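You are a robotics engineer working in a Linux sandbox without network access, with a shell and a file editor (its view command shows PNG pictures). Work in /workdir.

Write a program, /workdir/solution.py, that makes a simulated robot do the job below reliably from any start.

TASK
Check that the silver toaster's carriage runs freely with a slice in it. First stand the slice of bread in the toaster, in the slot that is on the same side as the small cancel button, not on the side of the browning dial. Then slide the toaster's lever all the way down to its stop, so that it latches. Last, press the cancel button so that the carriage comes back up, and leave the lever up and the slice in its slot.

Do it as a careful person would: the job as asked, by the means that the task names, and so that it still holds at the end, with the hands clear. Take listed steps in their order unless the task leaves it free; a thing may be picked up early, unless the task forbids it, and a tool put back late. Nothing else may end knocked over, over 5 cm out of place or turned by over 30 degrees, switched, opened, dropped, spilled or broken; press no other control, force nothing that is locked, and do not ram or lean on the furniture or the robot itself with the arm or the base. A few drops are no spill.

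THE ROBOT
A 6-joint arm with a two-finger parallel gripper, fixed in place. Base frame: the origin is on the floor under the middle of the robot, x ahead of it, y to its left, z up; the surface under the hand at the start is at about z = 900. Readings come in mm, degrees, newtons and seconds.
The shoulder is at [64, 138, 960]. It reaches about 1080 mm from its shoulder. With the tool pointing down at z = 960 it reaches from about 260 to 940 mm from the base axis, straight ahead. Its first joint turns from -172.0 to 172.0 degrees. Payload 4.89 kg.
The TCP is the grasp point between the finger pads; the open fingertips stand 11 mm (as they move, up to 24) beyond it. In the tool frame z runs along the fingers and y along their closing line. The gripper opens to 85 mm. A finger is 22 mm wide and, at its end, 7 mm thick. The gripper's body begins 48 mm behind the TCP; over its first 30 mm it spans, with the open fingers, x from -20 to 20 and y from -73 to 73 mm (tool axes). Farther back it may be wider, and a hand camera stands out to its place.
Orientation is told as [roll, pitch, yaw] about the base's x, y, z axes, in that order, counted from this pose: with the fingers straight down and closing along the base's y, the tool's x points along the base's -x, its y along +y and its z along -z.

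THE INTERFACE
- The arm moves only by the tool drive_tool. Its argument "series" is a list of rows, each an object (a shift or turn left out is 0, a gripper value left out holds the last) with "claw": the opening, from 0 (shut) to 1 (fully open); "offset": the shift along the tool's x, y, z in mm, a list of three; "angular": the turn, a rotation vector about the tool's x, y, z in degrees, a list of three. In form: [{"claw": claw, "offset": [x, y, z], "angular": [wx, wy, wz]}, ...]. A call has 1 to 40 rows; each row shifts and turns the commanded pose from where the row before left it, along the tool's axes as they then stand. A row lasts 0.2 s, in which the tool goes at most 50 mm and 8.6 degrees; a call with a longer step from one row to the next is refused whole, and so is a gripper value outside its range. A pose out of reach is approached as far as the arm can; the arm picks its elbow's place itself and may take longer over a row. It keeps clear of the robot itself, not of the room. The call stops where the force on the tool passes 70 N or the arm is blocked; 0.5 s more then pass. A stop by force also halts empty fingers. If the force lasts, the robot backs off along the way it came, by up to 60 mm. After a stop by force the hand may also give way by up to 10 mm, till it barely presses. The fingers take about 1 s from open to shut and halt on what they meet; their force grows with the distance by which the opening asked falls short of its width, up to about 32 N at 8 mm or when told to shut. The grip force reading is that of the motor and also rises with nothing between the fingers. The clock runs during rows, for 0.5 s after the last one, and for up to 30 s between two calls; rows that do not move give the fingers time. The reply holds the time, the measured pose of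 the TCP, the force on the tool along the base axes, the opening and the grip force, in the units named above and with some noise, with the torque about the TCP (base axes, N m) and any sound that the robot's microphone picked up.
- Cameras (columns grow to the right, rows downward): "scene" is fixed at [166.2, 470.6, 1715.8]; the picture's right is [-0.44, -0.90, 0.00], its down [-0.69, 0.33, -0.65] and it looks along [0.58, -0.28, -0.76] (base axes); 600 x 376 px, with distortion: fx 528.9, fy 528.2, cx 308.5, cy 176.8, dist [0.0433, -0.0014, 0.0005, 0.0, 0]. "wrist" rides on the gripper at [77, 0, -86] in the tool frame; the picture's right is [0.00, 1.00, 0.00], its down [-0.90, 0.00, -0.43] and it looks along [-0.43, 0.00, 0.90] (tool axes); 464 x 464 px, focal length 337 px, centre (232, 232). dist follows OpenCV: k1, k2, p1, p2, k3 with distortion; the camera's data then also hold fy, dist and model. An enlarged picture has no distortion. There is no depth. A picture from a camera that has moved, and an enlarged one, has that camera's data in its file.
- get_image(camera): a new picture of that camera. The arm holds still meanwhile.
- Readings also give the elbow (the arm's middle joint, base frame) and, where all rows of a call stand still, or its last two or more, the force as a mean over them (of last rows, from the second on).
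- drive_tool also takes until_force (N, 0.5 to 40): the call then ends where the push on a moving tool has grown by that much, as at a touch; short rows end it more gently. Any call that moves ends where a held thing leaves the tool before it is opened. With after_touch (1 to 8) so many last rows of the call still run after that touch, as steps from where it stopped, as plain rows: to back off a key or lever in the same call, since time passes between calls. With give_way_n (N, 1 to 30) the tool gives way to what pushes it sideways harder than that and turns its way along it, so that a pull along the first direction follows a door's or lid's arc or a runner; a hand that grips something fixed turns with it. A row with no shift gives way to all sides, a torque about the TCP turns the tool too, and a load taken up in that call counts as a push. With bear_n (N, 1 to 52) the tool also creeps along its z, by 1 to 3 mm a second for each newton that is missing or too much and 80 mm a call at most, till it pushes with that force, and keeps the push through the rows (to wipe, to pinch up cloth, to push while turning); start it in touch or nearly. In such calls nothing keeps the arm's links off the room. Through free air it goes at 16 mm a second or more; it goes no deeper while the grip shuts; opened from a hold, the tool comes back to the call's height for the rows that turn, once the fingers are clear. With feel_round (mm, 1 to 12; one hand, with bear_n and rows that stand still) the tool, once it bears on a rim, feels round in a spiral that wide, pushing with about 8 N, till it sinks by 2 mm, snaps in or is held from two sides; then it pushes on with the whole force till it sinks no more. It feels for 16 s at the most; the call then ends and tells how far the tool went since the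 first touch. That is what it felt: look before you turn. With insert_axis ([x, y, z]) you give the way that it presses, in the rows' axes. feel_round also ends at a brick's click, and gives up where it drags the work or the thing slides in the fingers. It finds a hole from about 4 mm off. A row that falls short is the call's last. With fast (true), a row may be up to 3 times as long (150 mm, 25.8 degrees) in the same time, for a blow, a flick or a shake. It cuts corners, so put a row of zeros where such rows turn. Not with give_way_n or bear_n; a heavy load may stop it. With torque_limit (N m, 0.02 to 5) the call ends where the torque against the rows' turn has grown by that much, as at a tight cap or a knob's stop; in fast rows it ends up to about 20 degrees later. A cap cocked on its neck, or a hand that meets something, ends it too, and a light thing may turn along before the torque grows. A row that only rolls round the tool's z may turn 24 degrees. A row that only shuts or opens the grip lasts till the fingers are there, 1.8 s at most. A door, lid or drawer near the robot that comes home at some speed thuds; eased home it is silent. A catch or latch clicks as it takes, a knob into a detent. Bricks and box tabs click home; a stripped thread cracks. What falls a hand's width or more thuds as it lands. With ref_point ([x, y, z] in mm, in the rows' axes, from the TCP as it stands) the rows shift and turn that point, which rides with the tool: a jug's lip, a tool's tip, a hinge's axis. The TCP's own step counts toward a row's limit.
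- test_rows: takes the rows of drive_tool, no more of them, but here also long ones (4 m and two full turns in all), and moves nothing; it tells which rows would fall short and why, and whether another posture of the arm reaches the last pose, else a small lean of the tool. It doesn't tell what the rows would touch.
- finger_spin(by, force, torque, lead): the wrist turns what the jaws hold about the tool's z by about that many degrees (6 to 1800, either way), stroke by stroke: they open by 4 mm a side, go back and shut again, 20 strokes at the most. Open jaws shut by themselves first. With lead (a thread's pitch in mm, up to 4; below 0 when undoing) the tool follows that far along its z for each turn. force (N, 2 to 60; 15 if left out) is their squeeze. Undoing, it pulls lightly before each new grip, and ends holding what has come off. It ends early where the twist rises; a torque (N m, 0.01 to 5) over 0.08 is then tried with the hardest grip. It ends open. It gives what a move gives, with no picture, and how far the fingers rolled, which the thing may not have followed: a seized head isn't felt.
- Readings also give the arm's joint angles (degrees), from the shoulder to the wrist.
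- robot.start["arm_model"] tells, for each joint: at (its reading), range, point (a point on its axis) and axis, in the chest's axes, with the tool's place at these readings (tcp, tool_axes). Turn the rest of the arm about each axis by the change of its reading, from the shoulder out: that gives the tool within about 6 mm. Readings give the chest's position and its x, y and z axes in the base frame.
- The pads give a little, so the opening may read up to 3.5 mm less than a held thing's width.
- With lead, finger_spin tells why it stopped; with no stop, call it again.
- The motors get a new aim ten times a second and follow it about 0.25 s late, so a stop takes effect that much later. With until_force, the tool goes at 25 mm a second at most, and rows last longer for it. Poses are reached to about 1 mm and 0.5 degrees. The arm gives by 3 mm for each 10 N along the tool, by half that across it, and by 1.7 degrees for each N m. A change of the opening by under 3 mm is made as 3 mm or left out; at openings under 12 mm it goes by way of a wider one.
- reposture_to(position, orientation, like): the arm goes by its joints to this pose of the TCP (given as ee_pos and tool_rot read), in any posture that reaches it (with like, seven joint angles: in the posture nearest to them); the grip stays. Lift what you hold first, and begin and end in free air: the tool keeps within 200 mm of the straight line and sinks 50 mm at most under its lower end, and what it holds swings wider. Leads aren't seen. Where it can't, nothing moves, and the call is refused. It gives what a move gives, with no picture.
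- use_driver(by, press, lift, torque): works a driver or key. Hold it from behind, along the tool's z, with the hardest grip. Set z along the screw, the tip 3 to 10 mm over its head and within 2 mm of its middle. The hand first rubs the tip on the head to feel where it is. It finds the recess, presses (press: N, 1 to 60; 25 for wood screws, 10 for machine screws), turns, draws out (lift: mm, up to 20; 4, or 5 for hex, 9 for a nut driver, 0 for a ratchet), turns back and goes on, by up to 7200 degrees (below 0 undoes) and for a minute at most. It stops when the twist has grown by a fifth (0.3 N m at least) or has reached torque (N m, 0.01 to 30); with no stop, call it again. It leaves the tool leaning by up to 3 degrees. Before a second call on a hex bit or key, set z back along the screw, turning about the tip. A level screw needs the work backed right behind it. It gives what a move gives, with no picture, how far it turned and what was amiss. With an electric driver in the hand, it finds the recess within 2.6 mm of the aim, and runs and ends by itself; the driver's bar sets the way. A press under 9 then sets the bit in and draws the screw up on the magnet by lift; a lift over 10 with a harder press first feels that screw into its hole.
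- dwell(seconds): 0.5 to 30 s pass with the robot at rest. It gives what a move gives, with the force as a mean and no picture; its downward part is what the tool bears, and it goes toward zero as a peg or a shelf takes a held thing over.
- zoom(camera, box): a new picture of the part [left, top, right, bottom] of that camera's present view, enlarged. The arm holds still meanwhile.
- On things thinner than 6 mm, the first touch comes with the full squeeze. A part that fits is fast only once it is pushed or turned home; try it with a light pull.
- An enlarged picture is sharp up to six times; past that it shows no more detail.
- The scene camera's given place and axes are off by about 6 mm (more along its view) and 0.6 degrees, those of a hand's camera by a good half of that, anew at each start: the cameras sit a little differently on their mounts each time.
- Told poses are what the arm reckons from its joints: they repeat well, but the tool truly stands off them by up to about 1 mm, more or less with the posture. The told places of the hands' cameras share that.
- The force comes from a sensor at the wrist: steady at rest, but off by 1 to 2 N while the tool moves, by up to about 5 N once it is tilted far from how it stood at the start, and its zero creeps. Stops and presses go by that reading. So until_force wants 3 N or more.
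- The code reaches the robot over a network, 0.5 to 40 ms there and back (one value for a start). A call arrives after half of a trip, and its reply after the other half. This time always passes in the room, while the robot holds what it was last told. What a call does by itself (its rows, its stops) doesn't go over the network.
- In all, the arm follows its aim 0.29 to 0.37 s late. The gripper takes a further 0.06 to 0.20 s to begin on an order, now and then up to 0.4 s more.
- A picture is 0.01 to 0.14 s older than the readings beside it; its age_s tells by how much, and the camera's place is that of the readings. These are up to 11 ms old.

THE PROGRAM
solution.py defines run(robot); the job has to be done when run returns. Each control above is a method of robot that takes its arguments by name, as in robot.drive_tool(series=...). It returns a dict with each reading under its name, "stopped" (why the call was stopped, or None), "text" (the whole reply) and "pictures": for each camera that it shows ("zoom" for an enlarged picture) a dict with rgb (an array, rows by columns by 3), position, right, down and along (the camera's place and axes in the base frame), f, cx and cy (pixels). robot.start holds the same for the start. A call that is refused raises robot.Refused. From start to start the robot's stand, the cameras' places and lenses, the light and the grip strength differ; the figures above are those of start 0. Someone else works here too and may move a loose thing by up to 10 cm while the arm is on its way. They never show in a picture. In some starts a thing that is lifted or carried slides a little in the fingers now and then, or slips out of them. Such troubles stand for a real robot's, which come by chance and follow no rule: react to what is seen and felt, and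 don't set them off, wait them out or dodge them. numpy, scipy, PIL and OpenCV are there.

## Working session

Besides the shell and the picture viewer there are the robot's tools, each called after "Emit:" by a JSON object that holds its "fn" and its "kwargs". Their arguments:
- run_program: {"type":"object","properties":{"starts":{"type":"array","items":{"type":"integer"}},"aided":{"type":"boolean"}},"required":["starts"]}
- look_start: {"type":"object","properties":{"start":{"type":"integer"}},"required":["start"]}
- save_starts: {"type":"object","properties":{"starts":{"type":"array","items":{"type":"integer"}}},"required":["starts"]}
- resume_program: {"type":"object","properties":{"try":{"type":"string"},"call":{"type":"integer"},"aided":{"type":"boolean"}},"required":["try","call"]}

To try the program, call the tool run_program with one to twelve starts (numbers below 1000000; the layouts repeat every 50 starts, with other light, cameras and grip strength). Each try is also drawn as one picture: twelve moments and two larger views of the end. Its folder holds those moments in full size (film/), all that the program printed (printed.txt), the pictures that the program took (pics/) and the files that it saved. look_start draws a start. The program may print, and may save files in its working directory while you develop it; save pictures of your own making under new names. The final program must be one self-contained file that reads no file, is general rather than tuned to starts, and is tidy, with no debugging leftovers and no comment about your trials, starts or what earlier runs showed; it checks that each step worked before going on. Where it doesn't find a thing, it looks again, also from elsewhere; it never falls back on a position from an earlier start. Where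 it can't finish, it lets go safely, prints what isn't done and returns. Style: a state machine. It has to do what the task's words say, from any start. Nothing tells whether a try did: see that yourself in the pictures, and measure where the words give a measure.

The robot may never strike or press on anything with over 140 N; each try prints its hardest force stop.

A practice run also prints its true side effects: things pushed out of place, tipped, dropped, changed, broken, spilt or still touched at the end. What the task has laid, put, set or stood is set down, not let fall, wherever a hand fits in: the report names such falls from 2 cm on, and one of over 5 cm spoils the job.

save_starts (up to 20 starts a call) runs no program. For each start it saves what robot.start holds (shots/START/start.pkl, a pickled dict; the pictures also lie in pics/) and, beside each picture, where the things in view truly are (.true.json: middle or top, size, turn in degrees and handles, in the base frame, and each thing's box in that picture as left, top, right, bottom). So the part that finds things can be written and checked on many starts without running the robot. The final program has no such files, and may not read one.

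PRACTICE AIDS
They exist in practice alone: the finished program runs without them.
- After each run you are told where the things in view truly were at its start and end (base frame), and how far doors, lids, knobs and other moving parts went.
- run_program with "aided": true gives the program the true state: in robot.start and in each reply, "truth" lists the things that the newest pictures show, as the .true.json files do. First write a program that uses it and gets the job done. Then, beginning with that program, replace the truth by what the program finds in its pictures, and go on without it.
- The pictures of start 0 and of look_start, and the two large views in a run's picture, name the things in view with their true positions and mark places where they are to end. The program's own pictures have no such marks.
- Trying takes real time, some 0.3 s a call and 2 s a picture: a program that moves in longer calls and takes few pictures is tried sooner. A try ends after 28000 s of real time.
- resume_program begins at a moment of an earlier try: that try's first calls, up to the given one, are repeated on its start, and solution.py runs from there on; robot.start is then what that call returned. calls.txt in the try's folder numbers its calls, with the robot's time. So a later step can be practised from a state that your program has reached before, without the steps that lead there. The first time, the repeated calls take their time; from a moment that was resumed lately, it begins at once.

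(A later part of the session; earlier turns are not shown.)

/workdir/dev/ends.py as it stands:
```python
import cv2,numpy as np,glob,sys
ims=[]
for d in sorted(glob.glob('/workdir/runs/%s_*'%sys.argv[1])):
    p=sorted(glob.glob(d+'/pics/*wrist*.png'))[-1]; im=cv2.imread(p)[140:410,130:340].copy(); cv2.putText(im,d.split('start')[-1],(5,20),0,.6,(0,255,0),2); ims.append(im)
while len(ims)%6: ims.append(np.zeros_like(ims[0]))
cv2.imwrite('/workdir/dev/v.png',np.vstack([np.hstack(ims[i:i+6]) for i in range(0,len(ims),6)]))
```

View /workdir/dev/v.png

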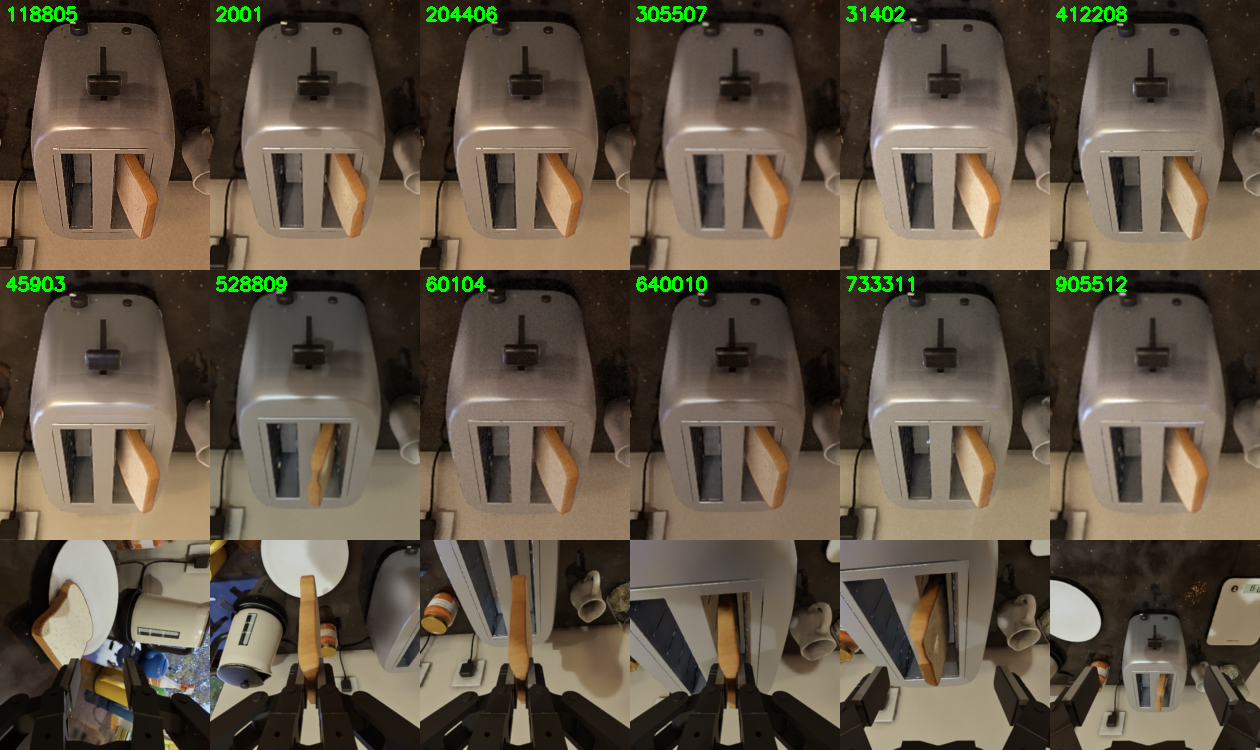

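Emit:
{"fn": "run_program", "kwargs": {"starts": [5120,26731,52442,97153,150864,222575,384286,446997,590708,681419,812130,943841]}}

```text
start 5120: the program ran to its end; ended at 91 s after 64 calls; force stops 0; side effects: none; picture: runs/045_start5120/film.png
truly, at the start (base frame, mm): slice of bread middle [820.0, 183.0, 913.0]; toaster lever middle [708.0, 439.0, 1026.0], slid to -0.0 (shut 0.0, open 76.0)
truly, at the end (base frame, mm): slice of bread middle [702.0, 479.0, 1074.0]; toaster lever middle [708.0, 439.0, 1026.0], slid to -0.0 (shut 0.0, open 76.0); toaster cancel button middle [612.0, 386.0, 938.0], slid to -0.0 (shut 0.0, open 2.0); toaster browning dial middle [652.0, 341.0, 938.0], turned to 100.0 degrees (shut 0.0, open 250.0); toaster middle [730.0, 461.0, 995.0], turned -45.0 degrees; kitchen scale tare button middle [434.0, 455.0, 919.0], slid to -0.0 (shut 0.0, open 2.0); kitchen scale middle [456.0, 555.0, 909.0], turned -45.0 degrees; side plate middle [820.0, 184.0, 910.0], turned -45.0 degrees
truly, parts that move: toaster lever slides from 0 (shut) to 76 (open) mm: -0 at the start, -0 to 75.7 on the way, -0 at the end; toaster browning dial turns from 0 (shut) to 250 (open) degrees: 100 at the start, 100 to 100 on the way, 100 at the end; kitchen scale tare button slides from 0 (shut) to 2 (open) mm: -0 at the start, -0 to -0 on the way, -0 at the end; toaster cancel button slides from 0 (shut) to 2 (open) mm: -0 at the start, -0 to 1.7 on the way, -0 at the end; kettle lid turns from 0 (shut) to 82 (open) degrees: -0 at the start, -0 to -0 on the way, -0 at the end; kettle switch turns from 0 (shut) to 14 (open) degrees: 0 at the start, 0 to 0 on the way, 0 at the end
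Done: the slice stands in the cancel-side slot; the lever latched and came back up on cancel.

start 26731: the program ran to its end; ended at 89 s after 61 calls; force stops 0; side effects: none; picture: runs/045_start26731/film.png
truly, at the start (base frame, mm): slice of bread middle [890.0, 112.0, 913.0]; toaster lever middle [778.0, 369.0, 1026.0], slid to -0.0 (shut 0.0, open 76.0); toaster cancel button middle [682.0, 315.0, 938.0], slid to -0.0 (shut 0.0, open 2.0); kitchen scale tare button middle [505.0, 385.0, 919.0], slid to -0.0 (shut 0.0, open 2.0); kitchen scale middle [527.0, 484.0, 909.0], turned -45.0 degrees
truly, at the end (base frame, mm): slice of bread middle [769.0, 406.0, 1074.0]; toaster lever middle [778.0, 369.0, 1026.0], slid to -0.0 (shut 0.0, open 76.0); toaster cancel button middle [682.0, 315.0, 938.0], slid to -0.0 (shut 0.0, open 2.0); toaster browning dial middle [722.0, 270.0, 938.0], turned to 100.0 degrees (shut 0.0, open 250.0); toaster middle [800.0, 390.0, 995.0], turned -45.0 degrees; kitchen scale tare button middle [505.0, 385.0, 919.0], slid to -0.0 (shut 0.0, open 2.0); side plate middle [891.0, 113.0, 910.0], turned -45.0 degrees; kitchen scale middle [527.0, 484.0, 909.0], turned -45.0 degrees
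truly, parts that move: toaster lever slides from 0 (shut) to 76 (open) mm: -0 at the start, -0 to 75.7 on the way, -0 at the end; toaster cancel button slides from 0 (shut) to 2 (open) mm: -0 at the start, -0 to 1.6 on the way, -0 at the end; kitchen scale tare button slides from 0 (shut) to 2 (open) mm: -0 at the start, -0 to -0 on the way, -0 at the end; toaster browning dial turns from 0 (shut) to 250 (open) degrees: 100 at the start, 100 to 100 on the way, 100 at the end; kettle lid turns from 0 (shut) to 82 (open) degrees: -0 at the start, -0 to -0 on the way, -0 at the end; kettle switch turns from 0 (shut) to 14 (open) degrees: 0 at the start, 0 to 0 on the way, 0 at the end
Done: the slice stands in the cancel-side slot; the lever latched and came back up on cancel.

start 52442: the program ran to its end; ended at 87 s after 61 calls; force stops 0; side effects: none; picture: runs/045_start52442/film.png
truly, at the start (base frame, mm): slice of bread middle [855.0, 148.0, 913.0]; toaster lever middle [743.0, 404.0, 1026.0], slid to -0.0 (shut 0.0, open 76.0); toaster cancel button middle [647.0, 350.0, 938.0], slid to -0.0 (shut 0.0, open 2.0); kitchen scale tare button middle [469.0, 420.0, 919.0], slid to -0.0 (shut 0.0, open 2.0)
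truly, at the end (base frame, mm): slice of bread middle [735.0, 442.0, 1074.0]; toaster lever middle [743.0, 404.0, 1026.0], slid to -0.0 (shut 0.0, open 76.0); toaster cancel button middle [647.0, 350.0, 938.0], slid to -0.0 (shut 0.0, open 2.0); toaster browning dial middle [687.0, 305.0, 938.0], turned to 100.0 degrees (shut 0.0, open 250.0); toaster middle [765.0, 426.0, 995.0], turned -45.0 degrees; kitchen scale tare button middle [469.0, 420.0, 919.0], slid to -0.0 (shut 0.0, open 2.0); side plate middle [856.0, 149.0, 910.0], turned -45.0 degrees; kitchen scale middle [491.0, 520.0, 909.0], turned -45.0 degrees
truly, parts that move: toaster lever slides from 0 (shut) to 76 (open) mm: -0 at the start, -0 to 75.7 on the way, -0 at the end; toaster cancel button slides from 0 (shut) to 2 (open) mm: -0 at the start, -0 to 1.6 on the way, -0 at the end; kitchen scale tare button slides from 0 (shut) to 2 (open) mm: -0 at the start, -0 to -0 on the way, -0 at the end; toaster browning dial turns from 0 (shut) to 250 (open) degrees: 100 at the start, 100 to 100 on the way, 100 at the end; kettle switch turns from 0 (shut) to 14 (open) degrees: 0 at the start, 0 to 0 on the way, 0 at the end; kettle lid turns from 0 (shut) to 82 (open) degrees: -0 at the start, -0 to -0 on the way, -0 at the end
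Done: the slice stands in the cancel-side slot; the lever latched and came back up on cancel.

start 97153: the program ran to its end; ended at 100 s after 66 calls; force stops 0; side effects: none; picture: runs/045_start97153/film.png
truly, at the start (base frame, mm): slice of bread middle [890.0, 183.0, 913.0]; toaster lever middle [778.0, 439.0, 1026.0], slid to -0.0 (shut 0.0, open 76.0); toaster cancel button middle [682.0, 386.0, 938.0], slid to -0.0 (shut 0.0, open 2.0)
truly, at the end (base frame, mm): slice of bread middle [772.0, 480.0, 1074.0]; toaster lever middle [778.0, 439.0, 1026.0], slid to -0.0 (shut 0.0, open 76.0); toaster cancel button middle [682.0, 386.0, 938.0], slid to -0.0 (shut 0.0, open 2.0); toaster browning dial middle [722.0, 341.0, 938.0], turned to 100.0 degrees (shut 0.0, open 250.0); toaster middle [800.0, 461.0, 995.0], turned -45.0 degrees; kitchen scale tare button middle [505.0, 455.0, 919.0], slid to -0.0 (shut 0.0, open 2.0); side plate middle [891.0, 184.0, 910.0], turned -45.0 degrees; kitchen scale middle [527.0, 555.0, 909.0], turned -45.0 degrees
truly, parts that move: toaster lever slides from 0 (shut) to 76 (open) mm: -0 at the start, -0 to 75.7 on the way, -0 at the end; toaster cancel button slides from 0 (shut) to 2 (open) mm: -0 at the start, -0 to 1.6 on the way, -0 at the end; toaster browning dial turns from 0 (shut) to 250 (open) degrees: 100 at the start, 100 to 100 on the way, 100 at the end; kitchen scale tare button slides from 0 (shut) to 2 (open) mm: -0 at the start, -0 to -0 on the way, -0 at the end; kettle lid turns from 0 (shut) to 82 (open) degrees: -0 at the start, -0 to -0 on the way, -0 at the end; kettle switch turns from 0 (shut) to 14 (open) degrees: 0 at the start, 0 to 0 on the way, 0 at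 the end
Done: the slice stands in the cancel-side slot; the lever latched and came back up on cancel.

start 150864: the program ran to its end; ended at 86 s after 61 calls; force stops 0; side effects: none; picture: runs/045_start150864/film.png
truly, at the start (base frame, mm): slice of bread middle [855.0, 148.0, 913.0]; toaster lever middle [743.0, 404.0, 1026.0], slid to -0.0 (shut 0.0, open 76.0)
truly, at the end (base frame, mm): slice of bread middle [737.0, 444.0, 1074.0]; toaster lever middle [743.0, 404.0, 1026.0], slid to -0.0 (shut 0.0, open 76.0); toaster cancel button middle [647.0, 350.0, 938.0], slid to -0.0 (shut 0.0, open 2.0); toaster browning dial middle [687.0, 305.0, 938.0], turned to 100.0 degrees (shut 0.0, open 250.0); toaster middle [765.0, 426.0, 995.0], turned -45.0 degrees; kitchen scale tare button middle [469.0, 420.0, 919.0], slid to -0.0 (shut 0.0, open 2.0); side plate middle [856.0, 149.0, 910.0], turned -45.0 degrees; kitchen scale middle [491.0, 520.0, 909.0], turned -45.0 degrees
truly, parts that move: toaster lever slides from 0 (shut) to 76 (open) mm: -0 at the start, -0 to 75.7 on the way, -0 at the end; toaster browning dial turns from 0 (shut) to 250 (open) degrees: 100 at the start, 100 to 100 on the way, 100 at the end; kitchen scale tare button slides from 0 (shut) to 2 (open) mm: -0 at the start, -0 to -0 on the way, -0 at the end; toaster cancel button slides from 0 (shut) to 2 (open) mm: -0 at the start, -0 to 1.7 on the way, -0 at the end; kettle lid turns from 0 (shut) to 82 (open) degrees: -0 at the start, -0 to -0 on the way, -0 at the end; kettle switch turns from 0 (shut) to 14 (open) degrees: 0 at the start, 0 to 0 on the way, 0 at the end; top wide drawer slides from 0 (shut) to 360 (open) mm: 0 at the start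, 0 to 0 on the way, 0 at the end
Done: the slice stands in the cancel-side slot; the lever latched and came back up on cancel.

start 222575: the program ran to its end; ended at 86 s after 61 calls; force stops 0; side effects: none; picture: runs/045_start222575/film.png
truly, at the start (base frame, mm): slice of bread middle [820.0, 183.0, 913.0]; toaster lever middle [708.0, 439.0, 1026.0], slid to -0.0 (shut 0.0, open 76.0); toaster cancel button middle [612.0, 386.0, 938.0], slid to -0.0 (shut 0.0, open 2.0)
truly, at the end (base frame, mm): slice of bread middle [702.0, 480.0, 1074.0]; toaster lever middle [708.0, 439.0, 1026.0], slid to -0.0 (shut 0.0, open 76.0); toaster cancel button middle [612.0, 386.0, 938.0], slid to -0.0 (shut 0.0, open 2.0); toaster browning dial middle [652.0, 341.0, 938.0], turned to 100.0 degrees (shut 0.0, open 250.0); toaster middle [730.0, 461.0, 995.0], turned -45.0 degrees; kitchen scale tare button middle [434.0, 455.0, 919.0], slid to -0.0 (shut 0.0, open 2.0); kitchen scale middle [456.0, 555.0, 909.0], turned -45.0 degrees; side plate middle [820.0, 184.0, 910.0], turned -45.0 degrees
truly, parts that move: toaster lever slides from 0 (shut) to 76 (open) mm: -0 at the start, -0 to 75.7 on the way, -0 at the end; toaster cancel button slides from 0 (shut) to 2 (open) mm: -0 at the start, -0 to 1.7 on the way, -0 at the end; toaster browning dial turns from 0 (shut) to 250 (open) degrees: 100 at the start, 100 to 100 on the way, 100 at the end; kitchen scale tare button slides from 0 (shut) to 2 (open) mm: -0 at the start, -0 to -0 on the way, -0 at the end; kettle lid turns from 0 (shut) to 82 (open) degrees: -0 at the start, -0 to -0 on the way, -0 at the end; kettle switch turns from 0 (shut) to 14 (open) degrees: 0 at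 the start, 0 to 0 on the way, 0 at the end
Done: the slice stands in the cancel-side slot; the lever latched and came back up on cancel.

start 384286: the program ran to its end; ended at 89 s after 61 calls; force stops 0; side effects: none; picture: runs/045_start384286/film.png
truly, at the start (base frame, mm): slice of bread middle [820.0, 112.0, 913.0]; toaster lever middle [708.0, 369.0, 1026.0], slid to -0.0 (shut 0.0, open 76.0); toaster cancel button middle [612.0, 315.0, 938.0], slid to -0.0 (shut 0.0, open 2.0); kitchen scale tare button middle [434.0, 385.0, 919.0], slid to -0.0 (shut 0.0, open 2.0); kitchen scale middle [456.0, 484.0, 909.0], turned -45.0 degrees
truly, at the end (base frame, mm): slice of bread middle [702.0, 408.0, 1073.0]; toaster lever middle [708.0, 369.0, 1026.0], slid to -0.0 (shut 0.0, open 76.0); toaster cancel button middle [612.0, 315.0, 938.0], slid to -0.0 (shut 0.0, open 2.0); toaster browning dial middle [652.0, 270.0, 938.0], turned to 100.0 degrees (shut 0.0, open 250.0); toaster middle [730.0, 390.0, 995.0], turned -45.0 degrees; kitchen scale tare button middle [434.0, 385.0, 919.0], slid to -0.0 (shut 0.0, open 2.0); side plate middle [820.0, 113.0, 910.0], turned -45.0 degrees; kitchen scale middle [456.0, 484.0, 909.0], turned -45.0 degrees
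truly, parts that move: toaster lever slides from 0 (shut) to 76 (open) mm: -0 at the start, -0 to 75.7 on the way, -0 at the end; toaster cancel button slides from 0 (shut) to 2 (open) mm: -0 at the start, -0 to 1.6 on the way, -0 at the end; kitchen scale tare button slides from 0 (shut) to 2 (open) mm: -0 at the start, -0 to -0 on the way, -0 at the end; toaster browning dial turns from 0 (shut) to 250 (open) degrees: 100 at the start, 100 to 100 on the way, 100 at the end; kettle lid turns from 0 (shut) to 82 (open) degrees: -0 at the start, -0 to -0 on the way, -0 at the end; kettle switch turns from 0 (shut) to 14 (open) degrees: 0 at the start, 0 to 0 on the way, 0 at the end
Done: the slice stands in the cancel-side slot; the lever latched and came back up on cancel.

start 446997: the program ran to its end; ended at 89 s after 61 calls; force stops 0; side effects: none; picture: runs/045_start446997/film.png
truly, at the start (base frame, mm): slice of bread middle [855.0, 148.0, 913.0]; toaster lever middle [743.0, 404.0, 1026.0], slid to -0.0 (shut 0.0, open 76.0); toaster cancel button middle [647.0, 350.0, 938.0], slid to -0.0 (shut 0.0, open 2.0)
truly, at the end (base frame, mm): slice of bread middle [731.0, 437.0, 1073.0]; toaster lever middle [743.0, 404.0, 1026.0], slid to -0.0 (shut 0.0, open 76.0); toaster cancel button middle [647.0, 350.0, 938.0], slid to -0.0 (shut 0.0, open 2.0); toaster browning dial middle [687.0, 305.0, 938.0], turned to 100.0 degrees (shut 0.0, open 250.0); toaster middle [765.0, 426.0, 995.0], turned -45.0 degrees; kitchen scale tare button middle [469.0, 420.0, 919.0], slid to -0.0 (shut 0.0, open 2.0); kitchen scale middle [491.0, 520.0, 909.0], turned -45.0 degrees; side plate middle [856.0, 149.0, 910.0], turned -45.0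 degrees
truly, parts that move: toaster lever slides from 0 (shut) to 76 (open) mm: -0 at the start, -0 to 75.7 on the way, -0 at the end; toaster cancel button slides from 0 (shut) to 2 (open) mm: -0 at the start, -0 to 1.6 on the way, -0 at the end; toaster browning dial turns from 0 (shut) to 250 (open) degrees: 100 at the start, 100 to 100 on the way, 100 at the end; kitchen scale tare button slides from 0 (shut) to 2 (open) mm: -0 at the start, -0 to -0 on the way, -0 at the end; kettle lid turns from 0 (shut) to 82 (open) degrees: -0 at the start, -0 to -0 on the way, -0 at the end; kettle switch turns from 0 (shut) to 14 (open) degrees: 0 at the start, 0 to 0 on the way, 0 at the end
Done: the slice stands in the cancel-side slot; the lever latched and came back up on cancel.

start 590708: the program ran to its end; ended at 86 s after 61 calls; force stops 0; side effects: none; picture: runs/045_start590708/film.png
truly, at the start (base frame, mm): slice of bread middle [890.0, 183.0, 913.0]; left toaster slot top [781.0, 481.0, 1020.0], turned 45.0 degrees; toaster lever middle [778.0, 439.0, 1026.0], slid to -0.0 (shut 0.0, open 76.0); toaster cancel button middle [682.0, 386.0, 938.0], slid to -0.0 (shut 0.0, open 2.0)
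truly, at the end (base frame, mm): slice of bread middle [771.0, 477.0, 1073.0]; toaster lever middle [778.0, 439.0, 1026.0], slid to -0.0 (shut 0.0, open 76.0); toaster cancel button middle [682.0, 386.0, 938.0], slid to -0.0 (shut 0.0, open 2.0); toaster browning dial middle [722.0, 341.0, 938.0], turned to 100.0 degrees (shut 0.0, open 250.0); toaster middle [800.0, 461.0, 995.0], turned -45.0 degrees; kitchen scale tare button middle [505.0, 455.0, 919.0], slid to -0.0 (shut 0.0, open 2.0); side plate middle [891.0, 184.0, 910.0], turned -45.0 degrees; kitchen scale middle [527.0, 555.0, 909.0], turned -45.0 degrees
truly, parts that move: toaster lever slides from 0 (shut) to 76 (open) mm: -0 at the start, -0 to 75.7 on the way, -0 at the end; toaster cancel button slides from 0 (shut) to 2 (open) mm: -0 at the start, -0 to 1.6 on the way, -0 at the end; toaster browning dial turns from 0 (shut) to 250 (open) degrees: 100 at the start, 100 to 100 on the way, 100 at the end; kitchen scale tare button slides from 0 (shut) to 2 (open) mm: -0 at the start, -0 to -0 on the way, -0 at the end; kettle lid turns from 0 (shut) to 82 (open) degrees: -0 at the start, -0 to -0 on the way, -0 at the end; kettle switch turns from 0 (shut) to 14 (open) degrees: 0 at the start, 0 to 0 on the way, 0 at the end
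Done: the slice stands in the cancel-side slot; the lever latched and came back up on cancel.

start 681419: the program ran to its end; ended at 89 s after 61 calls; force stops 0; side effects: none; picture: runs/045_start681419/film.png
truly, at the start (base frame, mm): slice of bread middle [855.0, 148.0, 913.0]; toaster lever middle [743.0, 404.0, 1026.0], slid to -0.0 (shut 0.0, open 76.0); toaster cancel button middle [647.0, 350.0, 938.0], slid to -0.0 (shut 0.0, open 2.0)
truly, at the end (base frame, mm): slice of bread middle [736.0, 444.0, 1074.0]; toaster lever middle [743.0, 404.0, 1026.0], slid to -0.0 (shut 0.0, open 76.0); toaster cancel button middle [647.0, 350.0, 938.0], slid to -0.0 (shut 0.0, open 2.0); toaster browning dial middle [687.0, 305.0, 938.0], turned to 100.0 degrees (shut 0.0, open 250.0); toaster middle [765.0, 426.0, 995.0], turned -45.0 degrees; kitchen scale tare button middle [469.0, 420.0, 919.0], slid to -0.0 (shut 0.0, open 2.0); side plate middle [856.0, 149.0, 910.0], turned -45.0 degrees; kitchen scale middle [491.0, 520.0, 909.0], turned -45.0 degrees
truly, parts that move: toaster lever slides from 0 (shut) to 76 (open) mm: -0 at the start, -0 to 75.7 on the way, -0 at the end; toaster cancel button slides from 0 (shut) to 2 (open) mm: -0 at the start, -0 to 1.7 on the way, -0 at the end; toaster browning dial turns from 0 (shut) to 250 (open) degrees: 100 at the start, 100 to 100 on the way, 100 at the end; kitchen scale tare button slides from 0 (shut) to 2 (open) mm: -0 at the start, -0 to -0 on the way, -0 at the end; kettle lid turns from 0 (shut) to 82 (open) degrees: -0 at the start, -0 to -0 on the way, -0 at the end; kettle switch turns from 0 (shut) to 14 (open) degrees: 0 at the start, 0 to 0 on the way, 0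 at the end
Done: the slice stands in the cancel-side slot; the lever latched and came back up on cancel.

start 812130: the program ran to its end; ended at 86 s after 61 calls; force stops 0; side effects: none; picture: runs/045_start812130/film.png
truly, at the start (base frame, mm): slice of bread middle [820.0, 183.0, 913.0]; toaster lever middle [708.0, 439.0, 1026.0], slid to -0.0 (shut 0.0, open 76.0); toaster cancel button middle [612.0, 386.0, 938.0], slid to -0.0 (shut 0.0, open 2.0); kitchen scale tare button middle [434.0, 455.0, 919.0], slid to -0.0 (shut 0.0, open 2.0); kitchen scale middle [456.0, 555.0, 909.0], turned -45.0 degrees
truly, at the end (base frame, mm): slice of bread middle [701.0, 479.0, 1074.0]; toaster lever middle [708.0, 439.0, 1026.0], slid to -0.0 (shut 0.0, open 76.0); toaster cancel button middle [612.0, 386.0, 938.0], slid to -0.0 (shut 0.0, open 2.0); toaster browning dial middle [652.0, 341.0, 938.0], turned to 100.0 degrees (shut 0.0, open 250.0); toaster middle [730.0, 461.0, 995.0], turned -45.0 degrees; kitchen scale tare button middle [434.0, 455.0, 919.0], slid to -0.0 (shut 0.0, open 2.0); kitchen scale middle [456.0, 555.0, 909.0], turned -45.0 degrees; side plate middle [820.0, 184.0, 910.0], turned -45.0 degrees
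truly, parts that move: toaster lever slides from 0 (shut) to 76 (open) mm: -0 at the start, -0 to 75.7 on the way, -0 at the end; toaster cancel button slides from 0 (shut) to 2 (open) mm: -0 at the start, -0 to 1.6 on the way, -0 at the end; kitchen scale tare button slides from 0 (shut) to 2 (open) mm: -0 at the start, -0 to -0 on the way, -0 at the end; toaster browning dial turns from 0 (shut) to 250 (open) degrees: 100 at the start, 100 to 100 on the way, 100 at the end; kettle lid turns from 0 (shut) to 82 (open) degrees: -0 at the start, -0 to -0 on the way, -0 at the end; kettle switch turns from 0 (shut) to 14 (open) degrees: 0 at the start, 0 to 0 on the way, 0 at the end
Done: the slice stands in the cancel-side slot; the lever latched and came back up on cancel.

start 943841: the program ran to its end; ended at 89 s after 61 calls; force stops 0; side effects: none; picture: runs/045_start943841/film.png
truly, at the start (base frame, mm): slice of bread middle [890.0, 183.0, 913.0]; toaster lever middle [778.0, 439.0, 1026.0], slid to -0.0 (shut 0.0, open 76.0); toaster cancel button middle [682.0, 386.0, 938.0], slid to -0.0 (shut 0.0, open 2.0)
truly, at the end (base frame, mm): slice of bread middle [771.0, 479.0, 1074.0]; toaster lever middle [778.0, 439.0, 1026.0], slid to -0.0 (shut 0.0, open 76.0); toaster cancel button middle [682.0, 386.0, 938.0], slid to -0.0 (shut 0.0, open 2.0); toaster browning dial middle [722.0, 341.0, 938.0], turned to 100.0 degrees (shut 0.0, open 250.0); toaster middle [800.0, 461.0, 995.0], turned -45.0 degrees; kitchen scale tare button middle [505.0, 455.0, 919.0], slid to -0.0 (shut 0.0, open 2.0); side plate middle [891.0, 184.0, 910.0], turned -45.0 degrees; kitchen scale middle [527.0, 555.0, 909.0], turned -45.0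 degrees
truly, parts that move: toaster lever slides from 0 (shut) to 76 (open) mm: -0 at the start, -0 to 75.7 on the way, -0 at the end; toaster cancel button slides from 0 (shut) to 2 (open) mm: -0 at the start, -0 to 1.6 on the way, -0 at the end; toaster browning dial turns from 0 (shut) to 250 (open) degrees: 100 at the start, 100 to 100 on the way, 100 at the end; kitchen scale tare button slides from 0 (shut) to 2 (open) mm: -0 at the start, -0 to -0 on the way, -0 at the end; kettle lid turns from 0 (shut) to 82 (open) degrees: -0 at the start, -0 to -0 on the way, -0 at the end; kettle switch turns from 0 (shut) to 14 (open) degrees: 0 at the start, 0 to 0 on the way, 0 at the end
Done: the slice stands in the cancel-side slot; the lever latched and came back up on cancel.
```

```bash
cd /workdir; python3 dev/ends.py 045; cmp solution.py dev/sol_v4.py && echo same; diff <(cut -d' ' -f4 runs/045_start97153/calls.txt) <(cut -d' ' -f4 runs/045_start943841/calls.txt) | head -12
```

```text
same
25,29d24
< test_rows
< drive_tool
< get_image
< drive_tool
< get_image
```

View /workdir/dev/v.png

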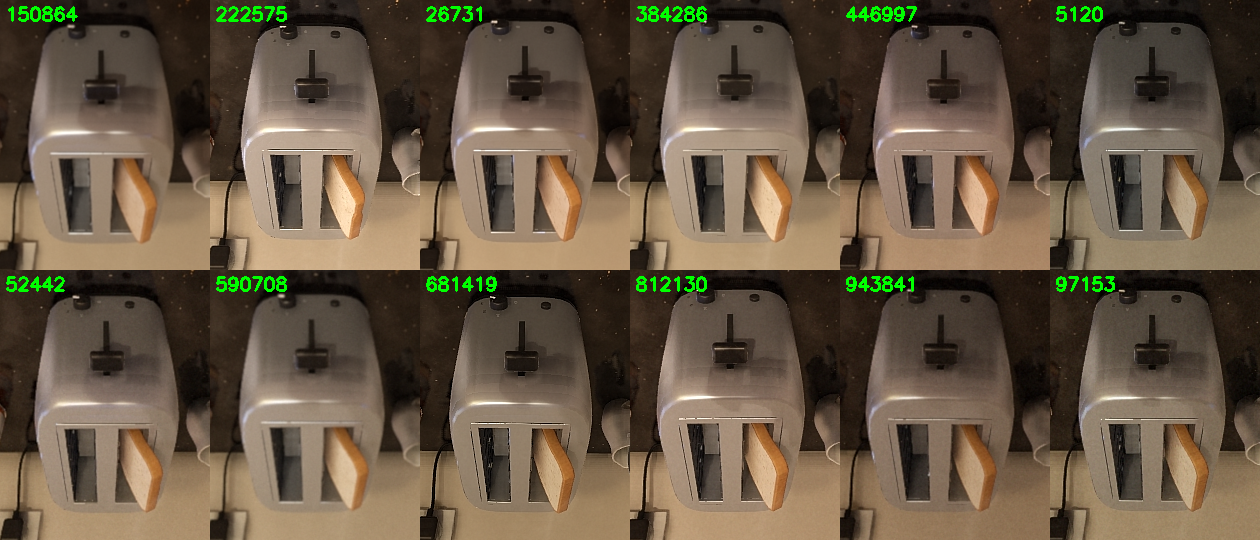

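```bash
cd /workdir && cmp solution.py dev/sol_v4.py && echo same && python3 -m py_compile solution.py && echo compiles && wc -l solution.py && grep -nE "open\(|pickle|truth|imwrite|np\.save|np\.load" solution.py; ls runs | tail -3
```

```text
same
compiles
810 solution.py
045_start812130
045_start943841
045_start97153
```

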